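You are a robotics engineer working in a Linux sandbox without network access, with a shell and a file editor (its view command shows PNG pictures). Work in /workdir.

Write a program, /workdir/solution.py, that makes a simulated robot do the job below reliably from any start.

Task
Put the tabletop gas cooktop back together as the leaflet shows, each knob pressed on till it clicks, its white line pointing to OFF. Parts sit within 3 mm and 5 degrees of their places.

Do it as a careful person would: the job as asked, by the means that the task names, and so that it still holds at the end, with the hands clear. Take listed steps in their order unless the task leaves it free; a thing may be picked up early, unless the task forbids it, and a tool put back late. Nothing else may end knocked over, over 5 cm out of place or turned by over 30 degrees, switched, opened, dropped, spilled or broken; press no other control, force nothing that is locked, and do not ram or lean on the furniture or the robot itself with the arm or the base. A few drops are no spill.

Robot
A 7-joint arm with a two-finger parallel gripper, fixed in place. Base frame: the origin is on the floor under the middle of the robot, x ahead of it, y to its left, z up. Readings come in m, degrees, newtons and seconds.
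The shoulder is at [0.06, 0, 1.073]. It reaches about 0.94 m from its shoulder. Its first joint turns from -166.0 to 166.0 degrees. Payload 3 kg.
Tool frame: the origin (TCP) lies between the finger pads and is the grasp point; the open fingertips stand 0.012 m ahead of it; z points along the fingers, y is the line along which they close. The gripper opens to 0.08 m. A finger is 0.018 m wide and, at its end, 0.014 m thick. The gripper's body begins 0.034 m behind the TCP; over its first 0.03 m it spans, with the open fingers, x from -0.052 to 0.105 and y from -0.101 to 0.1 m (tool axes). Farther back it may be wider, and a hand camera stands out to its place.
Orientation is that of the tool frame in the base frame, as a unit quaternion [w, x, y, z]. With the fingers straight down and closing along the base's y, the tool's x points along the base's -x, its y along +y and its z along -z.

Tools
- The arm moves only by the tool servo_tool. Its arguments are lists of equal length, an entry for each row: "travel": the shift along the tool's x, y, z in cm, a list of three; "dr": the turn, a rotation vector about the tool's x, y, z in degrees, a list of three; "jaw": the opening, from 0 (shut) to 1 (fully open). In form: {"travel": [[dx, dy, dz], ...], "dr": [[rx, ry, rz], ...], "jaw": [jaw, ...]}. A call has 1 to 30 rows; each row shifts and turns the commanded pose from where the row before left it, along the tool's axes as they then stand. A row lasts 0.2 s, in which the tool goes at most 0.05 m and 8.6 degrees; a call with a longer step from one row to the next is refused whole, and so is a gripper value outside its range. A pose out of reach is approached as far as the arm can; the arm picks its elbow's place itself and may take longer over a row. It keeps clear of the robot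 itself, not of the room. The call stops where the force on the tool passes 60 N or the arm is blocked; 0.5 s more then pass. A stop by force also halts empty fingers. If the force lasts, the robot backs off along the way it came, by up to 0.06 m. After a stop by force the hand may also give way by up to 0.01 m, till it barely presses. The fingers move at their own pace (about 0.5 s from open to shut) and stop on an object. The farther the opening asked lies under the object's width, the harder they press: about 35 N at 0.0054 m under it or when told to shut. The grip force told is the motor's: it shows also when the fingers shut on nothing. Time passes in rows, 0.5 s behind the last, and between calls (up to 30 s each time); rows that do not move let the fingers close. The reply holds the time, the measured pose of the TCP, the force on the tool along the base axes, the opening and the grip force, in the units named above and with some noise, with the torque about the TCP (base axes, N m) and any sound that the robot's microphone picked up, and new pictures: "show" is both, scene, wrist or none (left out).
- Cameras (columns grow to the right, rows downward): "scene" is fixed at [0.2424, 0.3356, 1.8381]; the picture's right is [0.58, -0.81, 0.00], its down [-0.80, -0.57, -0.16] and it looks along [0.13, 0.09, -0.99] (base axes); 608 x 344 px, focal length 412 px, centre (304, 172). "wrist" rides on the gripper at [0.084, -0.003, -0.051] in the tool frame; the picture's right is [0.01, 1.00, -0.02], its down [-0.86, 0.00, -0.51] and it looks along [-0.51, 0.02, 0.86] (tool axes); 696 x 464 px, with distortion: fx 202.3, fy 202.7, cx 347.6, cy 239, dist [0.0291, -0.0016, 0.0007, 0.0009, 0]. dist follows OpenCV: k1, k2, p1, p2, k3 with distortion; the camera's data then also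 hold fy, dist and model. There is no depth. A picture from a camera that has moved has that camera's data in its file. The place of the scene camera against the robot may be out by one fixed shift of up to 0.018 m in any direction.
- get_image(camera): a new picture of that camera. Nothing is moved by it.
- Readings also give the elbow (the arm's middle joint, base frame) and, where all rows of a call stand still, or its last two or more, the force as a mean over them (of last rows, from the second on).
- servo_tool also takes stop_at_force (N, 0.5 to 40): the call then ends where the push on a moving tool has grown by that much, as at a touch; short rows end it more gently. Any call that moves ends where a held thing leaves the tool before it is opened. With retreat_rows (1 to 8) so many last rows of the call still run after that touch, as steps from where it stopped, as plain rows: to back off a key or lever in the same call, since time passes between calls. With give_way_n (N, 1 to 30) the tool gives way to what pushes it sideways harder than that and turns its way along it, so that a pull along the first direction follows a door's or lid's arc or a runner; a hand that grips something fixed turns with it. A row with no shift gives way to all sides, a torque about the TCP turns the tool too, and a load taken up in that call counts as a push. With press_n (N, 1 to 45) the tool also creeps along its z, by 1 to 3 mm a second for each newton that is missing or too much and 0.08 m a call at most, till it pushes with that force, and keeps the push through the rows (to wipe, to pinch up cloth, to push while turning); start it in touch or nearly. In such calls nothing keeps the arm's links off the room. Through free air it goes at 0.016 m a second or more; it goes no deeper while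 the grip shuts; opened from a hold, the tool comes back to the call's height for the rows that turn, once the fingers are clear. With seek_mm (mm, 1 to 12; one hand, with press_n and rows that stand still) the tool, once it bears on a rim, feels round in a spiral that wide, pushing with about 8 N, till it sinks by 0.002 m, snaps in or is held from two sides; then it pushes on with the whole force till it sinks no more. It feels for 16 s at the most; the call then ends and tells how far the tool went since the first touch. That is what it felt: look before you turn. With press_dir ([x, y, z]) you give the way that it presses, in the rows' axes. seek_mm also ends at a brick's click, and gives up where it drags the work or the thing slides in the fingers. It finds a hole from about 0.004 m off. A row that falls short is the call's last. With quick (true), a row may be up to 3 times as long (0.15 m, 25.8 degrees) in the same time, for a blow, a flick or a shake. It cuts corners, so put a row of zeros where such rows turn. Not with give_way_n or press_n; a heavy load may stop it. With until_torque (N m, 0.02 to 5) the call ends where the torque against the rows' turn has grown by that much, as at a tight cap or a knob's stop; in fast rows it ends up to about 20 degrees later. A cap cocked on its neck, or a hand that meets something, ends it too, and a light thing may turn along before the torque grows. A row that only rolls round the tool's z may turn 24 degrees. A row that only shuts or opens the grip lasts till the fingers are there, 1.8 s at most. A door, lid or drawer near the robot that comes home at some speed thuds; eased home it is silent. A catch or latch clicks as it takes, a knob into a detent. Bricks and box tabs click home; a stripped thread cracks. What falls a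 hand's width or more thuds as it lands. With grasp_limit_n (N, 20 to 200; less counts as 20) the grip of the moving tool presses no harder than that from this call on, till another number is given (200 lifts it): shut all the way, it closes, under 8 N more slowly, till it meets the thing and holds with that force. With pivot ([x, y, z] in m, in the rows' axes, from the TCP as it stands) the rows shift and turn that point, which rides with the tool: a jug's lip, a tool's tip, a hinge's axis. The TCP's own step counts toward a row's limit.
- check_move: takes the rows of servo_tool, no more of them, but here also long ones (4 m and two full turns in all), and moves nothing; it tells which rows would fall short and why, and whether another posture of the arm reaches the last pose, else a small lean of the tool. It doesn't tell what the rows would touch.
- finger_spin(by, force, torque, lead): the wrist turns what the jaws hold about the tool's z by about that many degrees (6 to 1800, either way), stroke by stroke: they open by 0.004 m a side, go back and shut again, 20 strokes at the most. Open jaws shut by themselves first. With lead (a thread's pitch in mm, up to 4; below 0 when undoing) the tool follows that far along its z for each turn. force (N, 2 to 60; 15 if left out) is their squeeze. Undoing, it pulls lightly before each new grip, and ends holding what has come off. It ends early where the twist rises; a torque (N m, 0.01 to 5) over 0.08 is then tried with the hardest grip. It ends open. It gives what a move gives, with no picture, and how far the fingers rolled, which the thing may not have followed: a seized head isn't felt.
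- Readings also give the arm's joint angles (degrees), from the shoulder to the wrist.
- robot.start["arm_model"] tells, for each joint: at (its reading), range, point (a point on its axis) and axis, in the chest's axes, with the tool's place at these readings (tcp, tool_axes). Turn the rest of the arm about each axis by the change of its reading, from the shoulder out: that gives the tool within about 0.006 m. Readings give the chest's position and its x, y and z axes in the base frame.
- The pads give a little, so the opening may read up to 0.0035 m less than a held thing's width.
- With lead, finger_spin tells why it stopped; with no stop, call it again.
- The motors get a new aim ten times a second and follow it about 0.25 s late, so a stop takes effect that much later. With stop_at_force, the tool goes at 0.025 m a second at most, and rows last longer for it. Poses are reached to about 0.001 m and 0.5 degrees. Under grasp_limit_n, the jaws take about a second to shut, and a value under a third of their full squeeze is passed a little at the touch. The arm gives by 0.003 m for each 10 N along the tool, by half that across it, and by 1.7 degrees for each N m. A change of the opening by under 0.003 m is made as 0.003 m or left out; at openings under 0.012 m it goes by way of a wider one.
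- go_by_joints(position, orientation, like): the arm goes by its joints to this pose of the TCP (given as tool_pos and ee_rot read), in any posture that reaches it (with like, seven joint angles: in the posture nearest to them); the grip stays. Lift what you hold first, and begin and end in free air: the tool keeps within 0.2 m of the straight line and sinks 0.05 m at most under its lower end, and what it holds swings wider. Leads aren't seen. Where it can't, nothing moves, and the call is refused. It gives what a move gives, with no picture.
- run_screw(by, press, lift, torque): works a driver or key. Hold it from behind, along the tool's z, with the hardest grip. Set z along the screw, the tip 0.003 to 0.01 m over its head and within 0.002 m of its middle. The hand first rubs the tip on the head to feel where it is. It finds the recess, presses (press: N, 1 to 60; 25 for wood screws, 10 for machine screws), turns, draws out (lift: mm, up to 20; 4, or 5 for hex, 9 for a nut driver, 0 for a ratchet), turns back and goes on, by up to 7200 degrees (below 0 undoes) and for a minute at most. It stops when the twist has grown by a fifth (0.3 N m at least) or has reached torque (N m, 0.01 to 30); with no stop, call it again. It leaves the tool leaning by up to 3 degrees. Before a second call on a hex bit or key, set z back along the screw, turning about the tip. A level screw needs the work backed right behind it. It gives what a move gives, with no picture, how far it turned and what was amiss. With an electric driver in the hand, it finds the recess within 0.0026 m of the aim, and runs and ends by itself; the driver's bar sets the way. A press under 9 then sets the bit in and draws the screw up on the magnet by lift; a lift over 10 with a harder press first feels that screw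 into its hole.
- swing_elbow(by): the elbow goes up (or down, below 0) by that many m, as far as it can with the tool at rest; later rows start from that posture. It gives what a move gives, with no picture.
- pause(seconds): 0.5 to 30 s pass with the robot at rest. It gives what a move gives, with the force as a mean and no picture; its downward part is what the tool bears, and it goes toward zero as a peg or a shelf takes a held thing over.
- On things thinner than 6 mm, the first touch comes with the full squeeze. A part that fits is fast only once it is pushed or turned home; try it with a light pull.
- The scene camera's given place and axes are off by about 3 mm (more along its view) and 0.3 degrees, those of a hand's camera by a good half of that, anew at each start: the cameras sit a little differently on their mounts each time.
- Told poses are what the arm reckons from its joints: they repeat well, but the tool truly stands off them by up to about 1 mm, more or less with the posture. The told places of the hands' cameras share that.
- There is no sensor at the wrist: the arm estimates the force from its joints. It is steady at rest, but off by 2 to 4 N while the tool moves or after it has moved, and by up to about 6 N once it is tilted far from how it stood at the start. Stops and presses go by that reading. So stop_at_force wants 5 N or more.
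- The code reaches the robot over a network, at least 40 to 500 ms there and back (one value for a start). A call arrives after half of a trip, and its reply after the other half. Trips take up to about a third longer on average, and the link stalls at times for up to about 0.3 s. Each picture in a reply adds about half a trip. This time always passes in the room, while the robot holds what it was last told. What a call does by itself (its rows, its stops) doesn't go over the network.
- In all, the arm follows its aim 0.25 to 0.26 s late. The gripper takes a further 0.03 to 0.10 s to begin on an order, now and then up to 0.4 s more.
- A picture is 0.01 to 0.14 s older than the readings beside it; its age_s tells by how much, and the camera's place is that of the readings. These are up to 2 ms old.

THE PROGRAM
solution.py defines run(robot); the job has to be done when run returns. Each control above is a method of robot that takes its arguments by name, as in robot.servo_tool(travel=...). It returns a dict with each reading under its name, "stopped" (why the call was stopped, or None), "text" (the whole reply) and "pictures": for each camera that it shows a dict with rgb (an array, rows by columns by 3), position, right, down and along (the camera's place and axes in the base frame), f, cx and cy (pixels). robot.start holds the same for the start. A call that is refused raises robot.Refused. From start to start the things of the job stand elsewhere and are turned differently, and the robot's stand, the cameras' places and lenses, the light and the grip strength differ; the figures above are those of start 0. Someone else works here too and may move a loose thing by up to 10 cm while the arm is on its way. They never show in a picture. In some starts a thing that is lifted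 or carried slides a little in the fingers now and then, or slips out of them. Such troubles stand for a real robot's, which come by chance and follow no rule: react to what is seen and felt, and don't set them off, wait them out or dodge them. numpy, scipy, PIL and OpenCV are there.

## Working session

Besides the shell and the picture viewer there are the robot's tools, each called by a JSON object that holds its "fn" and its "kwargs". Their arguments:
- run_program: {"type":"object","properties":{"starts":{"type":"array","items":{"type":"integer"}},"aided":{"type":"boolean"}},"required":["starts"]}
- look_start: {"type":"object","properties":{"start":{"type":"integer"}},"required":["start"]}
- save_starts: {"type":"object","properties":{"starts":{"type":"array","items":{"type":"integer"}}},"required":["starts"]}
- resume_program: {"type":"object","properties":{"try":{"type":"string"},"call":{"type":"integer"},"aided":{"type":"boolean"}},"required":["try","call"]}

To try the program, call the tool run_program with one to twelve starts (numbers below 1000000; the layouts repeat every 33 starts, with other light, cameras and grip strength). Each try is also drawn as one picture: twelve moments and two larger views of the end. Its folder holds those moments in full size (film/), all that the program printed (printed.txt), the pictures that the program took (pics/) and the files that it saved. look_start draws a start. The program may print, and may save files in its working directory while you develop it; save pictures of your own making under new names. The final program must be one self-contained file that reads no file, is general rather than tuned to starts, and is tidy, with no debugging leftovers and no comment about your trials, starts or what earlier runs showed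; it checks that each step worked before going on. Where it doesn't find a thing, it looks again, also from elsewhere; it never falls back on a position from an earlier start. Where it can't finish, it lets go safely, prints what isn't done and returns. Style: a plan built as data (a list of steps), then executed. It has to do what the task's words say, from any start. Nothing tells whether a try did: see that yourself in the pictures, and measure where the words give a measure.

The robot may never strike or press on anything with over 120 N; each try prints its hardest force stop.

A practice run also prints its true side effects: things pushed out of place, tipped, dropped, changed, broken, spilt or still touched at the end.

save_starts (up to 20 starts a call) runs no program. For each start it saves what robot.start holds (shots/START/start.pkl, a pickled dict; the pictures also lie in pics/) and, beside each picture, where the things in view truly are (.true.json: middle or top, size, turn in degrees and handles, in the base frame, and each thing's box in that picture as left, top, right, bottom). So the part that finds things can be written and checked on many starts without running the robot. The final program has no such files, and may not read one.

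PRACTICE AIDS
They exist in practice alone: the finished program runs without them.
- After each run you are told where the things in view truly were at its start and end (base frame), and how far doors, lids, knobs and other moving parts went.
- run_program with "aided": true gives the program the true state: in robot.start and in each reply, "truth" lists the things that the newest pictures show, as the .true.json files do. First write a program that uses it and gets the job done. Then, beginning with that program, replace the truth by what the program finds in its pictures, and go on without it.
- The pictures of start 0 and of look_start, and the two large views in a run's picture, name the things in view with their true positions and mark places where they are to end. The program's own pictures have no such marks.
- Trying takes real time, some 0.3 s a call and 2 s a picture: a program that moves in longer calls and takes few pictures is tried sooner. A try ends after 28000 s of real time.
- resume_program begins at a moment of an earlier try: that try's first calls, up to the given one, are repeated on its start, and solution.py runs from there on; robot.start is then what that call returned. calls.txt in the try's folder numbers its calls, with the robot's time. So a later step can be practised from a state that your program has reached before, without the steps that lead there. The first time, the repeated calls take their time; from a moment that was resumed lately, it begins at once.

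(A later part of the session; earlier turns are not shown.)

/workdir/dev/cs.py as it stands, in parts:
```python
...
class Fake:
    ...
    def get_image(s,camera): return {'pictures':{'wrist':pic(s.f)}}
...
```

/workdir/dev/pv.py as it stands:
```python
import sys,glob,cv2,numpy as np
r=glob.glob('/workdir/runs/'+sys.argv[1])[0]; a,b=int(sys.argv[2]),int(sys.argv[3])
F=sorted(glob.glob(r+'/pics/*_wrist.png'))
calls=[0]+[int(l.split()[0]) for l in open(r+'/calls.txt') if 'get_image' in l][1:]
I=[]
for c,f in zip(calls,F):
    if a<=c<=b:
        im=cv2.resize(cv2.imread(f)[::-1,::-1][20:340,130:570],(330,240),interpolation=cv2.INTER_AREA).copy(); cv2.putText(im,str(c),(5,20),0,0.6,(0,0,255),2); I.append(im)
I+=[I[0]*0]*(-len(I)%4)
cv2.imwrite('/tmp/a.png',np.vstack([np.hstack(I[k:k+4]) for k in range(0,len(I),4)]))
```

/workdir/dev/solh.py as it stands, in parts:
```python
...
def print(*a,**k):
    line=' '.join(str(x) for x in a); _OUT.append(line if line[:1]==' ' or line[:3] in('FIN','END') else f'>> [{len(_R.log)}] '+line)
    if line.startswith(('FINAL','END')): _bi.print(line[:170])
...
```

```bash
cd /workdir/dev; python pv.py 057_start7013 45 67; cat ../src/d_arm.py; cat ../src/c_world.py
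```

```text
# ---------------------------------------------------------------------------- the arm

FINGERS_DOWN = np.diag([-1.0, 1.0, -1.0, 1.0])
OPEN = 80.0
FINGERTIPS = 12.0               # ahead of the TCP


class Trouble(Exception):
    """A step went wrong in a way that a new attempt may mend."""


def hand_frame(place, heading, pitch=0.0):
    """A tool pose: fingers down, tipped by `pitch` toward `heading`, the camera behind them."""
    return frame(place, heading, (0, -pitch, 0)) @ FINGERS_DOWN


@functools.lru_cache(maxsize=32)
def hand_points(opening):
    """Points on the faces of the hand, in the tool frame."""
    found = []
    for number, (low, high) in enumerate(hand_boxes(opening)):
        spacing = 4 if number < 6 else 8
        points = grid(*[np.linspace(a, b, int((b - a) / spacing) + 2) for a, b in zip(low, high)])
        on_face = np.isclose(points, high) | np.isclose(points, low) & (True, True, False)
        found.append(points[on_face.any(1)])
    return np.vstack(found)


class Arm:
    """Moves the robot and keeps its latest readings."""
    TWISTS = (-105.0, 200.0)    # headings of the hand, from the way out, that the last joint allows

    def __init__(self, robot):
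        self.robot, self.reading, self.opening = robot, robot.start, OPEN
        model = robot.start["arm_model"]
        joints = np.array(model["point"]) * 1000
        self.shoulder = joints[0] + np.array(robot.start["chest position"]) * 1000
        self.upper_arm, self.forearm = np.linalg.norm(joints[[0, 4]] - joints[3], axis=1)
        self.crook = np.arccos(unit(joints[4] - joints[3]) @ unit(np.array(model["axis"][4])))
        wrist = (np.array(model["tcp"]) * 1000 - joints[4]) @ np.array(model["tool_axes"]).T
        self.wrist_length, self.wrist_offset = wrist[2], np.hypot(*wrist[:2])
        self.camera = inverse(self.pose) @ View(robot.start["pictures"]["wrist"]).told
        self.gains = white_balance(robot.start["pictures"]["wrist"])
        self.correction = np.eye(4)
        self.aim = self.pose        # the commanded pose
        self.clicks = 0             # how many have been heard
        self.least_bend = -90.0     # the forearm may roll over to let the wrist bend farther

    @property
    def pose(self):
        w, x, y, z = self.reading["ee_rot"]
        pose = frame(np.array(self.reading["tool_pos"]) * 1000)
        pose[:3, :3] = Rotation.from_quat([x, y, z, w]).as_matrix()
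        return pose

    @property
    def width(self):
        return self.reading["width"] * 1000

    @property
    def push(self):
        """The force with which the tool bears down."""
        return self.reading["contact_force"][2]

    def look(self):
        picture = self.robot.get_image(camera="wrist")["pictures"]["wrist"]
        view = View(picture, self.gains, self.width, self.correction)
        view.tool = view.told @ inverse(self.camera)
        return view

    def azimuth(self, place):
        return bearing(place - self.shoulder)

    def attitude(self, pose):
        """The heading of the hand, and its tilt as a level rotation vector."""
        level = (pose @ FINGERS_DOWN)[:3, :3]
        tilt = unit(np.cross(UP, level[:, 2])) * lean(level)
        return bearing(rotation(-tilt) @ level[:, 0]), tilt

    def twist(self, pose):
        return wrap(self.attitude(pose)[0] - self.azimuth(pose[:3, 3]), -132)

    def wrist(self, pose):
        """Where the middle of the wrist is at a pose, from the shoulder."""
        offset = pose[:3, 3] - self.wrist_length * pose[:3, 2] - self.shoulder
        return offset - self.wrist_offset * unit(offset - pose[:3, 2] * (offset @ pose[:3, 2]))

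    def slack(self, pose):
        """How far from stretched the arm is at a pose."""
        return self.upper_arm + self.forearm - np.linalg.norm(self.wrist(pose))

    def bend(self, pose):
        """How far the fingers point under the forearm's axis at a pose, with the elbow up."""
        wrist, out = self.wrist(pose), direction(self.azimuth(pose[:3, 3]))
        span = np.linalg.norm(wrist)
        cosine = (self.forearm ** 2 + span ** 2 - self.upper_arm ** 2) / (2 * self.forearm * span)
        slope = np.arcsin(wrist[2] / span) - np.arccos(min(1.0, cosine)) - self.crook
        return np.degrees(slope - np.arctan2(pose[2, 2], pose[:3, 2] @ out))

    def reaches(self, pose, slack=3.0):
        return (self.slack(pose) > slack and self.TWISTS[0] < self.twist(pose) < self.TWISTS[1]
                and self.bend(pose) > self.least_bend)

    def path(self, start, goal, stride):
        """Poses along a straight line, with the hand turning the way that its last joint can."""
        (first, tilt), (last, goal_tilt) = self.attitude(start), self.attitude(goal)
        turn = wrap(last - first)
        if abs(turn) > 25:
            turn = (self.twist(goal) - self.twist(start)
                    + self.azimuth(goal[:3, 3]) - self.azimuth(start[:3, 3]))
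        angle = np.hypot(turn, np.linalg.norm(goal_tilt - tilt))
        count = int(max(gap(start, goal) / stride, angle / 7.5)) + 1
        return [frame(start[:3, 3] + (goal - start)[:3, 3] * k, tilt=tilt + (goal_tilt - tilt) * k)
                @ hand_frame((0, 0, 0), first + turn * k) for k in np.arange(1, count + 1) / count]

    def servo(self, poses, **options):
        """Leads the commanded pose through poses, a row each, and tells why that was stopped."""
        for first in range(0, len(poses), 30):
            chain = [self.aim] + poses[first:first + 30]
            rows = [inverse(a) @ b for a, b in zip(chain, chain[1:])]
            self.reading = self.robot.servo_tool(
                travel=[(row[:3, 3] / 10).tolist() for row in rows],
                dr=[rotation_vector(row).tolist() for row in rows],
                jaw=[self.opening / OPEN] * len(rows), **options)
            self.clicks += bool(re.search(r"heard:.*(snap|click)", self.reading["text"]))
            if re.search(r"[56](, 7)? at its end", self.reading["text"]):
                self.least_bend = -24.0
            if self.reading["stopped"] or "out of reach" in self.reading["text"]:
                self.aim = self.pose
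                return self.reading["stopped"]
            self.aim = chain[-1]
        return None

    def move(self, goal, stride=40.0, **options):
        return self.servo(self.path(self.aim, goal, stride), **options)

    def go(self, goal, stride=40.0, **options):
        """Moves through free air to a pose."""
        for _ in range(3):
            stopped = self.move(goal, stride, **options)
            if stopped:
                raise Trouble(f"the arm was stopped: {stopped}")
            if gap(self.pose, goal) < 2.2 and angle_between(self.pose, goal) < 1.2:
                self.trim(0.25)
                return
            self.trim(1)
        if gap(self.pose, goal) > 5 or angle_between(self.pose, goal) > 4:
            raise Trouble("the arm didn't get to its aim")

    def trim(self, share):
        """Makes later moves allow for a share of what the tool now stands off its aim."""
        error = inverse(self.aim) @ self.pose
        self.aim = self.aim @ frame(error[:3, 3] * share, tilt=rotation_vector(error) * share)

    def feel(self, goal, force=7.0):
        """Creeps toward a pose, and tells whether it met something on the way."""
        return bool(self.move(goal, 1.5, stop_at_force=force))

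    def set_opening(self, opening):
        self.opening = min(opening, OPEN)
        self.servo([self.aim])


# ---------------------------------------------------------------------------- the worktop

@dataclass(eq=False)
class Part:
    shape: Shape
    pose: np.ndarray
    score: float = 0.0
    fitted: object = None   # the step by which it was put in its place
    visits: int = 0         # how often the hand has come for it in vain

    @property
    def overturned(self):
        return lean(self.pose) > 60


def ground(points):
    """The level of the bare plate, board or table under points of the cooktop's frame."""
    xy = points[..., :2]
    level = np.where((np.abs(xy - BOARD_MIDDLE) < BOARD).all(-1), BOARD_LEVEL, TABLE_LEVEL)
    return np.where((np.abs(xy) < PLATE).all(-1), 0.0, level)


def off_board(pose, cooktop):
    return bool(ground(apply(inverse(cooktop), pose[:3, 3])) == TABLE_LEVEL)


def perched(shape, pose, cooktop):
    """Whether a pose has the shape on its side on top of other things, where it couldn't stay."""
    points = apply(inverse(cooktop) @ pose, shape.edges[:, :3])
    return 65 < lean(pose) < 135 and (points[:, 2] - ground(points)).min() > 7


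class Relief:
    """A height map of the worktop with the things on it."""
    CELL, HALF = 2.0, np.array([760.0, 460.0])
    MARGINS = (8, 5, 3, 1)

    def __init__(self, cooktop, leaflets, bodies):
        self.cooktop, self.to_cooktop = cooktop, inverse(cooktop)
        xs, ys = (np.arange(-h, h + 1, self.CELL) for h in self.HALF)
        cells = grid(xs, ys, [0]).reshape(len(xs), len(ys), 3)
        self.solid = ground(cells).astype(np.float32)
        for shape, pose in bodies:
            points = apply(self.to_cooktop @ pose, shape.cloud)
            np.maximum.at(self.solid, self.index(points), points[:, 2])
        self.core = cv2.erode(self.solid, np.ones((3, 3), np.uint8))
        local = np.array([apply(inverse(pose) @ cooktop, cells) for pose in leaflets])
        self.leaflet = (np.clip((local[..., 1] + 15) * 1.85, 0, 280) * (np.abs(local[..., 0]) < 225)).max(0)
        heights = np.maximum(self.solid, TABLE_LEVEL + self.leaflet).astype(np.float32)
        self.grown = {m: cv2.dilate(heights, cv2.getStructuringElement(cv2.MORPH_ELLIPSE, (m | 1, m | 1)))
                      + m / 2 for m in self.MARGINS}

    def index(self, points):
        cells = np.round((np.clip(points[..., :2], -self.HALF, self.HALF) + self.HALF) / self.CELL)
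        return cells[..., 0].astype(int), cells[..., 1].astype(int)

    def taken(self, points, level):
        """Where, of places in the cooktop's frame, something stands up from a level."""
        return self.grown[3][self.index(points)] > level + 3.7

    def over(self, heights, points):
        points = apply(self.to_cooktop, points)
        return float((points[..., 2] - heights[self.index(points)]).min())

    def headroom(self, points, margin=None):
        """How far the points could sink before they touch, or come within the margin."""
        return self.over(self.grown[margin] if margin else self.solid, points)

    def room(self, points):
        """The widest margin that the points keep, or 0."""
        return next((m for m in self.MARGINS if self.headroom(points, m) > 0), 0)

    def stuck(self, points):
        """Whether any of the points lies well inside something."""
        return self.over(self.core, points) < 0

    def rested(self, shape, pose):
        """The pose raised or lowered till the shape rests on, or nests in, what is there."""
        points = apply(pose, shape.cloud)
        return shifted(pose, -UP * min(self.over(self.solid, points), self.over(self.core, points), key=abs))


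def darkness(colours, brass):
    """How much like the black, or the brass, parts colours are."""
    if brass:
        return np.log(colours[..., :2].mean(-1) + 25) - 1.3 * np.log(colours[..., 2] + 25)
    return -np.log(colours.max(-1) + 25)


def part_spots(shape, view, relief, centre, half, count):
    """Places around a centre at which something of the shape's size and colour lies."""
    cell, spots = 2.5, []
    height = 8 if shape.kind == "support" else 0.7 * shape.height
    hole = {"bowl": 0.45, "support": 0.89}.get(shape.kind, 0) * shape.radius
    steps = np.arange(-36, 37) * cell
    radii = np.hypot(*np.meshgrid(steps, steps))
    body = (radii < shape.radius) & (radii >= hole)
    around = ~body & (radii < shape.radius + 11) & (radii > hole - 11)
    kernel = (body / body.sum() - around / around.sum()).astype(np.float32)
    centre = apply(relief.to_cooktop, centre)
    for level in (BOARD_LEVEL, 0):
        plane = relief.cooktop @ frame((*centre[:2], level + height))
        points, colours, valid = view.plan(plane, np.add(half, shape.radius), cell)
        dark = darkness(colours, shape.colour == "brass")
        dark[~valid] = np.median(dark[valid]) if valid.any() else 0
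        score = cv2.filter2D(dark, -1, kernel)
        local = apply(relief.to_cooktop, points)
        score[(ground(local) == 0) != (level == 0)] = 0
        score[(relief.leaflet[relief.index(local)] > 20) | (local[..., 1] < TABLE_FRONT)] = 0
        if shape.kind in ("cap", "knob"):       # what is known to be in their line of sight is as dark
            ways = apply(relief.to_cooktop, view.eye) - local
            taken = relief.taken(local, level) | relief.taken(local - ways * level / ways[..., 2:], 0)
            score *= (1 - 0.7 * cv2.filter2D(taken.astype(np.float32), -1, body / body.sum())) ** 2
        spots += [(score[i], points[i] - UP * height) for i in peaks(score, count, 9) if score[i] > 0.1]
    return [place for _, place in sorted(spots, key=lambda s: -s[0])[:count]]


def has_colour(shape, pose, view, others):
    """Whether the inside of the shape's outline is brass or black, as the shape is."""
    rows = trace(shape, pose, view, others).rows
    rows = rows[rows[:, 16] >= 0]
    if len(rows) < 8:
        return False
    colours = view.sample(view.project(apply(pose, rows[:, :3] - 2.5 * rows[:, 12:15]))[None])[0]
    red, green, blue = np.percentile(colours, 35, 0)
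    if shape.colour == "brass":
        return green > 25 and blue < (0.62 if green < 165 else 0.93) * min(red, green)  # glare bleaches it
    return max(red, green, blue) < 125 and min(red, green) - blue < 45


# The other ways in which parts can come to rest, as (tilt, turn about their own axis).
KNOB_FALLS = [(122, 0), (101, 20), (86, 45), (85, 67), (93, 90), (47, 0), (47, 45), (47, 90)]
FALLS = {"head": [(180, 0), (90, 0), (52, 0)],
         "cap": [(90, 0), (52, 0)],
         "bowl": [(35, 0)],
         "support": [(35, turn) for turn in range(0, 90, 15)],
         "knob": [(180, 0)] + sorted({(tilt, (end + side * turn) % 360) for tilt, turn in KNOB_FALLS
                                      for end in (0, 180) for side in (1, -1)})}


def postures(shape, tilted):
    """Ways in which the shape may lie: upright at any turn, or else leaning or fallen over."""
    yaws = np.arange(0, max(shape.period, 1), 10 if shape.kind == "support" else 20)
    if not tilted:
        return [frame(yaw=yaw) for yaw in yaws]
    most = min(28.0, np.degrees(np.arcsin(min(1.0, 20 / shape.radius))))
    tilts = [direction(a) * most * k for a in range(0, 360, 45) for k in (0.5, 1)]
    return ([frame(tilt=t) @ frame(yaw=yaw) for t in tilts for yaw in yaws]
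            + [frame(yaw=yaw, tilt=(0, tilt, 0)) @ frame(yaw=turn) for tilt, turn in FALLS.get(shape.kind, ())
               for yaw in (yaws if tilt == 180 else range(0, 360, 15))])


LYING = (8, 8, 4, 8, 8, 15)         # spread of a free pose
RESTING = (8, 8, 0.5, 8, 8, 15)     # of one that may lean on a known level
STANDING = (8, 8, 1, 0.5, 0.5, 15)  # and of one that stands flat on it


def stripe_contrast(pose, views):
    """How much brighter than its sides the place of a knob's white line is."""
    points = apply(pose, grid([-3.8, 0, 3.8], [5, 8.5, 12], [26.1])).reshape(3, 3, 3)
    shades = [view.sample(view.project(points)).min(-1) for view in views]
    return float(np.mean([s[1] - (s[0] + s[2]) / 2 for s in shades]))


def shows_foot(shape, pose, view):
    """Whether a view shows the sharp near edge of the foot of a cap that lies upside down."""
    facing = bearing(apply(inverse(pose), view.eye))
    points = [[direction(facing + angle) * (shape.radius - 8.5 + offset) for angle in range(-88, 90, 3)]
              for offset in np.arange(-3.75, 4, 1.5)]
    shades = view.sample(view.project(apply(pose, points))).reshape(6, 6, -1).mean(2)
    return np.median(np.abs(np.diff(shades, 2, axis=0)).max(0) / (shades.mean(0) + 10)) > 0.16


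def faced(shape, pose, views, others):
    """Of the poses that have the same outline, the one that the details in the views speak for."""
    if shape.kind in ("bowl", "support"):
        return pose
    pose = fit([shape], pose, views, LYING, others, reaches=(4, 3, 2))
    if shape.kind == "knob":
        return max((pose, pose @ frame(yaw=180)), key=lambda p: stripe_contrast(p, views))
    twin = pose @ frame(2 * shape.hub, tilt=(180, 0, 0))
    up, down = sorted((pose, fit([shape], twin, views, LYING, others, reaches=(4, 3, 2))), key=lean)
    if shape.kind == "cap" and lean(up) < 45:
        return down if any(shows_foot(shape, down, view) for view in views) else up
    return down if agreement(shape, down, views, others) > agreement(shape, up, views, others) + 0.05 else up


def refine(shape, start, views, relief, others):
    """The part that is fitted from a start, flat unless it agrees clearly better when it leans."""
    start = faced(shape, start, views, others)
    free = fit([shape], start, views, LYING, others)
    leaning, rise = [free], (relief.rested(shape, free) - free)[2, 3]
    if 3 < abs(rise) < 20:
        sight = views[-1].eye - apply(free, shape.middle)
        leaning.append(fit([shape], shifted(free, sight * rise / sight[2]), views, RESTING, others,
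                           reaches=(3, 2, 1.5, 1.5)))
    fits = [Part(shape, pose, agreement(shape, pose, views, others) - 0.04
                 - 0.03 * max(0.0, gap(pose, relief.rested(shape, pose)) - 4)) for pose in leaning]
    for pose in (start, free):
        if not 12 < lean(pose) < 168:
            flat = frame(pose[:3, 3], bearing(pose[:, 0]), (180 * (lean(pose) > 90), 0, 0))
            flat = fit([shape], relief.rested(shape, flat), views, STANDING, others, reaches=(3, 2, 1.5, 1.5))
            fits.append(Part(shape, flat, agreement(shape, flat, views, others)))
    best = max(fits, key=lambda p: p.score)
    if perched(shape, best.pose, relief.cooktop) or not has_colour(shape, best.pose, views[-1], others):
        best.score = 0.0
    elif best.overturned or off_board(best.pose, relief.cooktop):
        best.score *= max(distinctness(shape, best.pose, view, others) for view in views)
    return best


def part_at(shape, place, views, relief, others, tilted=False):
    """The best fit of the shape near a place."""
    poses = [relief.rested(shape, shifted(p, place - p[:3, :3] @ shape.middle))
             for p in postures(shape, tilted)]
    poses = [p for p in poses if not perched(shape, p, relief.cooktop)]
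    if tilted and shape.radius > 50:
        reach, cell = 36, 4
    else:
        reach, cell = 10 if tilted or shape.period else 18, 2
    steps = range(-reach, reach + 1, cell)
    shifts = grid(steps, steps, [0])
    groups = [[p for p in poses if low <= lean(p) < high] for low, high in ((0, 30), (30, 60), (60, 181))]
    starts = [start for group, count in zip(groups, (4 if tilted else 2, 2, 4))
              for start in best_starts(shape, group, shifts, views[-1], cell, others, count)]
    return max((refine(shape, s, views, relief, others) for s in starts),
               key=lambda p: p.score, default=Part(shape, frame(place)))
```

View /workdir/runs/057_start7013/film.png

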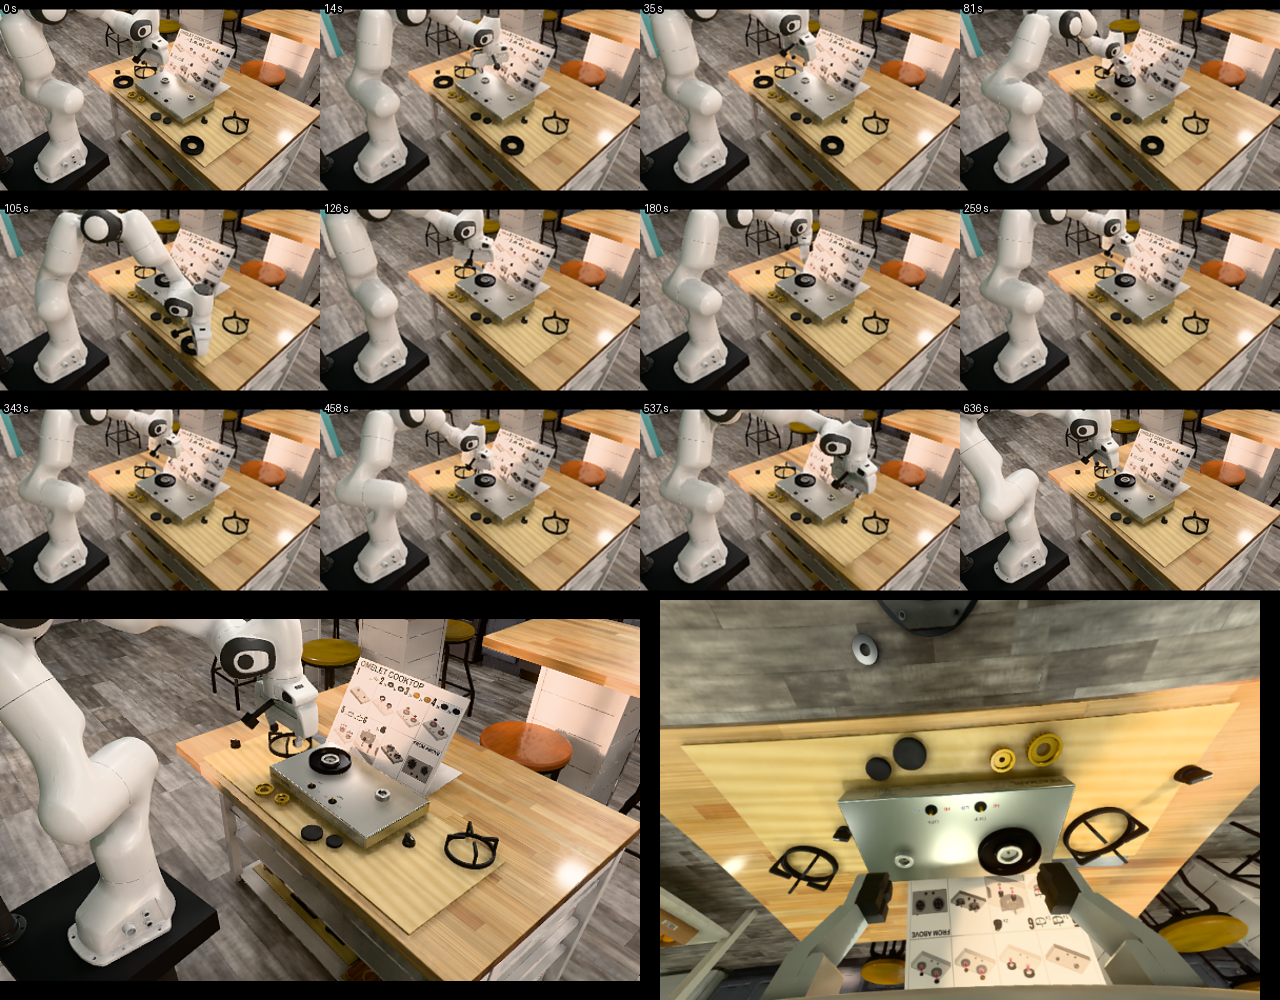

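View /tmp/a.png

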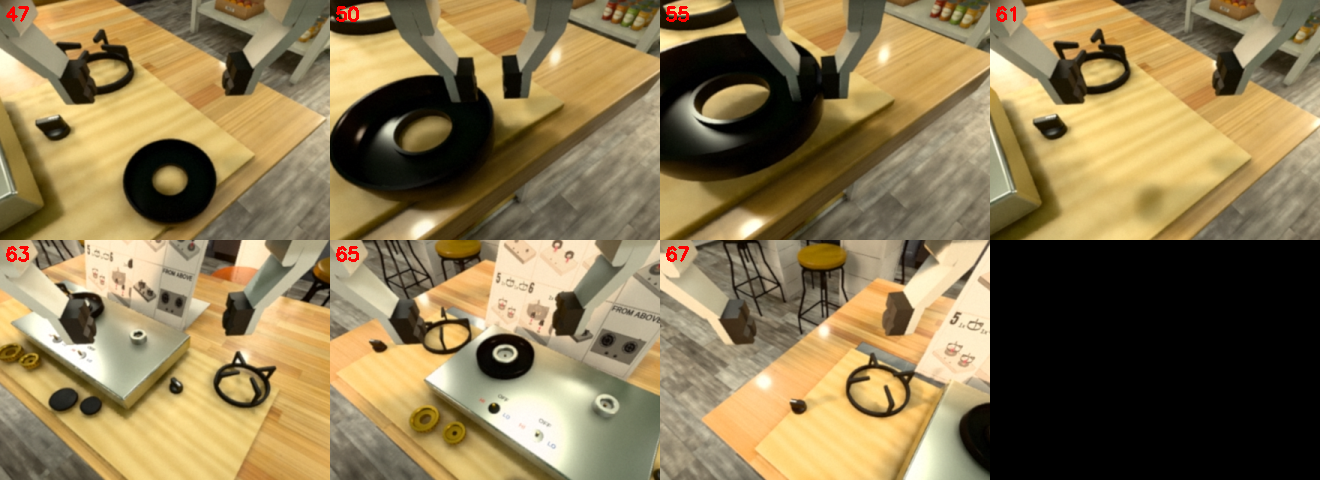

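```bash
cd /workdir; cat build.sh; ls dev | head -100; cat dev/s.sh; grep -l "held thing left" runs/*/printed.txt | wc -l; ls runs | wc -l; sed -n 1,140p src/a_geometry.py
```

```text
#!/bin/bash
cd /workdir; cat src/[a-e]_*.py > dev/sol.py
cat dev/sol.py dev/harness.py > dev/solh.py
if [ "$1" = final ]; then cp dev/sol.py solution.py; else sed "s/^_DROP=0/_DROP=${1:-0}/; s/^_RESEAT=0/_RESEAT=${2:-0}/" dev/solh.py > solution.py; fi
b1.py
b2.py
b3.py
ba.py
ba2.py
base.py
c1.py
cal.py
cal1.pkl
cal1.py
cal2.py
cal3.py
calls.py
chk.py
cs.py
ct.py
e1.py
e2.py
e3.py
e4.py
e5.py
e6.py
e7.py
ed.py
final_v10.py
final_v9.py
flip.py
gb.py
geo.py
harness.py
leaf.py
marg.py
mont.py
press_test.py
pv.py
recal.pkl
rl.py
s.sh
scene_ct.pkl
sol.py
solh.py
src_v1
src_v10
src_v2
src_v3
src_v4
src_v5
src_v6
src_v7
src_v8
src_v9
t1.py
t10.py
t11.py
t12.py
t13.py
t14.py
t15.py
t16.py
t17.py
t18.py
t19.py
t2.py
t20.py
t21.py
t22.py
t23.py
t24.py
t25.py
t26.py
t27.py
t28.py
t29.py
t3.py
t30.py
t31.py
t32.py
t33.py
t4.py
t40.py
t41.py
t42.py
t43.py
t44.py
t45.py
t5.py
t6.py
t7.py
t8.py
t9.py
tt.py
x1.py
#!/bin/bash
# short digest of runs: troubles, moves, slides
for d in runs/$1*; do echo "== $d"; grep -E '^>>|!!|##|FINAL|END|Traceback|Error|fits=False' $d/trace.txt | grep -v 'not done' | grep -v "heard: snap'\]" | cut -c1-${2:-170}; done
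3
202
"""Puts the tabletop gas cooktop together in the order of its leaflet.

Every part is found by fitting its shape to the edges in the hand camera's pictures: where it
lies, how it sits in the fingers, and how it stands once it is put down.
Lengths are in mm, angles in degrees, and poses are 4 x 4 matrices in the base frame.
"""
import functools
import itertools
import re
from dataclasses import dataclass

import cv2
import numpy as np
from scipy.spatial.transform import Rotation


# ---------------------------------------------------------------------------- poses

UP = np.array([0.0, 0.0, 1.0])


def unit(v):
    return v / np.maximum(np.linalg.norm(v, axis=-1, keepdims=True), 1e-12)


def wrap(angle, low=-180.0):
    return (angle - low) % 360.0 + low


def direction(angle):
    return np.array([np.cos(np.radians(angle)), np.sin(np.radians(angle)), 0.0])


def bearing(v):
    return float(np.degrees(np.arctan2(v[1], v[0])))


def rotation(vector):
    return cv2.Rodrigues(np.radians(np.asarray(vector, float)))[0]


def rotation_vector(matrix):
    return Rotation.from_matrix(matrix[:3, :3]).as_rotvec(degrees=True)


def frame(place=(0, 0, 0), yaw=0.0, tilt=(0, 0, 0)):
    pose = np.eye(4)
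    pose[:3, :3] = rotation((0, 0, yaw)) @ rotation(tilt)
    pose[:3, 3] = place
    return pose


def inverse(pose):
    return np.linalg.inv(pose)


def apply(pose, points):
    return np.asarray(points, float) @ pose[:3, :3].T + pose[:3, 3]


def shifted(pose, by):
    return frame(by) @ pose


def turned(pose, vector, about):
    """The pose turned by a rotation vector about a point."""
    return frame(about, tilt=vector) @ shifted(pose, -np.asarray(about))


def lean(pose):
    """How far the pose's z is from upright."""
    return float(np.degrees(np.arccos(np.clip(pose[2, 2], -1, 1))))


def gap(a, b):
    return float(np.linalg.norm(a[:3, 3] - b[:3, 3]))


def angle_between(a, b):
    return float(np.linalg.norm(rotation_vector(inverse(a) @ b)))


def grid(*axes):
    return np.stack(np.meshgrid(*axes, indexing="ij"), -1).reshape(-1, len(axes)).astype(float)


# ---------------------------------------------------------------------------- shapes
# An edge sample is a row: point, tangent, the normals of its two faces, the way out of the
# body, whether it shows also inside the outline, and the sign of the step in brightness.

def edge_rows(point, tangent, first, second, crease=False, sign=0, out=None):
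    out = unit(first + second) if out is None else out
    columns = [np.broadcast_to(c, point.shape) for c in (point, tangent, first, second, out)]
    return np.hstack(columns + [np.tile([float(crease), sign], (len(point), 1))])


def along(a, b, spacing):
    count = max(1, round(np.linalg.norm(b - a) / spacing))
    return a + (b - a) * ((np.arange(count) + 0.5) / count)[:, None]


class Section:
    """A counter-clockwise polygon that tells quickly which points it holds."""

    def __init__(self, corners):
        self.corners = np.array(corners, float)
        sides = np.roll(self.corners, -1, 0) - self.corners
        self.normals = unit(sides[:, ::-1] * (1, -1))
        self.low = self.corners.min(0) - 1
        self.cells = np.zeros((np.ptp(self.corners, axis=0) * 4 + 9).astype(int)[::-1], np.uint8)
        cv2.fillPoly(self.cells, [np.round((self.corners - self.low) * 4).astype(np.int32)], 1)

    def holds(self, a, b):
        rows, columns = self.cells.shape
        i = np.clip((b - self.low[1]) * 4 + 0.5, 0, rows - 1).astype(np.intp)
        j = np.clip((a - self.low[0]) * 4 + 0.5, 0, columns - 1).astype(np.intp)
        return self.cells[i, j] > 0


class Round:
    """A solid of revolution with a (radius, height) profile; the sides in `walls` add to its outline."""

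    def __init__(self, profile, creases=(), walls=(), sign=1, spacing=3.0):
        self.section = Section(profile)
        normals, rows = self.section.normals, []
        for i, (radius, height) in enumerate(self.section.corners):
            if radius > 0:
                count = int(np.clip(2 * np.pi * radius / spacing, 12, 96))
                out = np.array([direction(a) for a in np.arange(count) * 360 / count])
                faces = [out * n[0] + UP * n[1] for n in (normals[i - 1], normals[i])]
                rows.append(edge_rows(out * radius + UP * height, np.cross(UP, out),
                                      *faces, i in creases, sign))
        for i, angle in itertools.product(walls, range(0, 360, 10)):
            a, b = (direction(angle) * radius + UP * height for radius, height in profile[i:i + 2])
            rows.append(edge_rows(along(a, b, spacing), UP, direction(angle - 5), direction(angle + 5),
                                  sign=sign))
        self.edges = np.vstack(rows)

    def holds(self, points):
        return self.section.holds(np.hypot(points[..., 0], points[..., 1]), points[..., 2])
```

```bash
cd /workdir; cat > solution.py <<'EOF'
import numpy as np
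def show(tag, r):
    b = [t for t in r.get("truth", []) if "bowl" in str(t.get("name", ""))]
    print(tag, r.get("t"), r.get("tool_pos"), r.get("width"), r.get("contact_force"), r.get("stopped"), b)
    if "heard" in r["text"]:
        print([l for l in r["text"].splitlines() if "heard" in l])
def run(robot):
    show("start", robot.start)
    from scipy.spatial.transform import Rotation
    w, x, y, z = robot.start["ee_rot"]
    R = Rotation.from_quat([x, y, z, w]).as_matrix()
    d = R.T @ np.array([2.0, 2.2, 0])
    r = robot.servo_tool(travel=[d.tolist()] * 3, dr=[[0, 0, 0]] * 3, jaw=[0] * 3, show="wrist")
    show("move", r)
    for i in range(8):
        show("img", robot.get_image(camera="wrist"))
EOF
```

```text
(no output)
```

{"fn": "resume_program", "kwargs": {"try": "057_start7013", "call": 56, "aided": true}}

```text
start 7013: the program ran to its end; ended at 117 s after 9 calls; force stops 0; side effects: hob bowl small on the floor; picture: runs/058_start7013/film.png
truly, at the start (base frame, m): large drip bowl middle [0.611, 0.246, 0.747], turned -101.0 degrees; large burner head middle [0.542, 0.1, 0.748], turned 143.0 degrees; large burner cap middle [0.49, -0.127, 0.746], turned 64.0 degrees; large pan support middle [0.786, 0.222, 0.764], turned -101.0 degrees; small drip bowl middle [0.446, -0.384, 0.747], turned -40.0 degrees; small burner head middle [0.541, 0.029, 0.748], turned 71.0 degrees; small burner cap middle [0.502, -0.192, 0.746], turned 115.0 degrees; small pan support middle [0.699, -0.471, 0.764], turned -11.0 degrees; cooktop knob middle [0.669, 0.362, 0.751], turned 14.0 degrees; cooktop knob middle [0.627, -0.337, 0.751], turned 151.0 degrees; tabletop gas cooktop middle [0.686, -0.089, 0.771], turned -101.0 degrees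; cooktop board middle [0.641, -0.081, 0.734], turned -101.0 degrees
truly, at the end (base frame, m): large drip bowl middle [0.732, 0.009, 0.797], turned -131.0 degrees; large burner head middle [0.542, 0.1, 0.748], turned 143.0 degrees; large burner cap middle [0.49, -0.127, 0.746], turned 64.0 degrees; large pan support middle [0.786, 0.222, 0.764], turned -101.0 degrees; small drip bowl middle [0.205, -0.351, 0.012], turned -62.0 degrees; small burner head middle [0.541, 0.029, 0.748], turned 71.0 degrees; small burner cap middle [0.502, -0.192, 0.746], turned 115.0 degrees; small pan support middle [0.699, -0.471, 0.764], turned -11.0 degrees; cooktop knob middle [0.669, 0.362, 0.751], turned 14.0 degrees; cooktop knob middle [0.627, -0.337, 0.751], turned 151.0 degrees; cooktop board middle [0.641, -0.081, 0.734], turned -101.0 degrees; tabletop gas cooktop middle [0.686, -0.089, 0.771], turned -101.0 degrees
lt': 0, 'foot_top_z': [0.788, 0.806]}, {'name': 'small drip bowl', 'centre': [0.239, -0.368, 0.049], 'size': [0.108, 0.108, 0.018], 'yaw': -100.0, 'tilt': 88, 'foot_top_z': [-0.027, 0.125]}]
img None None None None None [{'name': 'large drip bowl', 'centre': [0.732, 0.009, 0.797], 'size': [0.128, 0.128, 0.018], 'yaw': -131.0, 'tilt': 0, 'foot_top_z': [0.788, 0.806]}, {'name': 'small drip bowl', 'centre': [0.25, -0.349, 0.044], 'size': [0.108, 0.108, 0.018], 'yaw': 3.0, 'tilt': 109, 'foot_top_z': [-0.031, 0.12]}]
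img None None None None None [{'name': 'large drip bowl', 'centre': [0.732, 0.009, 0.797], 'size': [0.128, 0.128, 0.018], 'yaw': -131.0, 'tilt': 0, 'foot_top_z': [0.788, 0.806]}, {'name': 'small drip bowl', 'centre': [0.247, -0.32, 0.023], 'size': [0.108, 0.108, 0.018], 'yaw': 84.0, 'tilt': 153, 'foot_top_z': [-0.02, 0.066]}]
img None None None None None [{'name': 'large drip bowl', 'centre': [0.732, 0.009, 0.797], 'size': [0.128, 0.128, 0.018], 'yaw': -131.0, 'tilt': 0, 'foot_top_z': [0.788, 0.806]}, {'name': 'small drip bowl', 'centre': [0.227, -0.314, 0.024], 'size': [0.108, 0.108, 0.018], 'yaw': 135.0, 'tilt': 152, 'foot_top_z': [-0.013, 0.061]}]
img None None None None None [{'name': 'large drip bowl', 'centre': [0.732, 0.009, 0.797], 'size': [0.128, 0.128, 0.018], 'yaw': -131.0, 'tilt': 0, 'foot_top_z': [0.788, 0.806]}, {'name': 'small drip bowl', 'centre': [0.213, -0.32, 0.023], 'size': [0.108, 0.108, 0.018], 'yaw': -170.0, 'tilt': 153, 'foot_top_z': [-0.02, 0.066]}]
img None None None None None [{'name': 'large drip bowl', 'centre': [0.732, 0.009, 0.797], 'size': [0.128, 0.128, 0.018], 'yaw': -131.0, 'tilt': 0, 'foot_top_z': [0.788, 0.806]}, {'name': 'small drip bowl', 'centre': [0.204, -0.33, 0.02], 'size': [0.108, 0.108, 0.018], 'yaw': -130.0, 'tilt': 156, 'foot_top_z': [-0.016, 0.056]}]
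img None None None None None [{'name': 'large drip bowl', 'centre': [0.732, 0.009, 0.797], 'size': [0.128, 0.128, 0.018], 'yaw': -131.0, 'tilt': 0, 'foot_top_z': [0.788, 0.806]}, {'name': 'small drip bowl', 'centre': [0.201, -0.339, 0.017], 'size': [0.108, 0.108, 0.018], 'yaw': -100.0, 'tilt': 160, 'foot_top_z': [-0.011, 0.046]}]
img None None None None None [{'name': 'large drip bowl', 'centre': [0.732, 0.009, 0.797], 'size': [0.128, 0.128, 0.018], 'yaw': -131.0, 'tilt': 0, 'foot_top_z': [0.788, 0.806]}, {'name': 'small drip bowl', 'centre': [0.202, -0.347, 0.014], 'size': [0.108, 0.108, 0.018], 'yaw': -73.0, 'tilt': 164, 'foot_top_z': [-0.015, 0.043]}]
```

```bash
cd /workdir; cp dev/final_v10.py solution.py; ls runs | tail -2
```

```text
057_start7032
058_start7013
```

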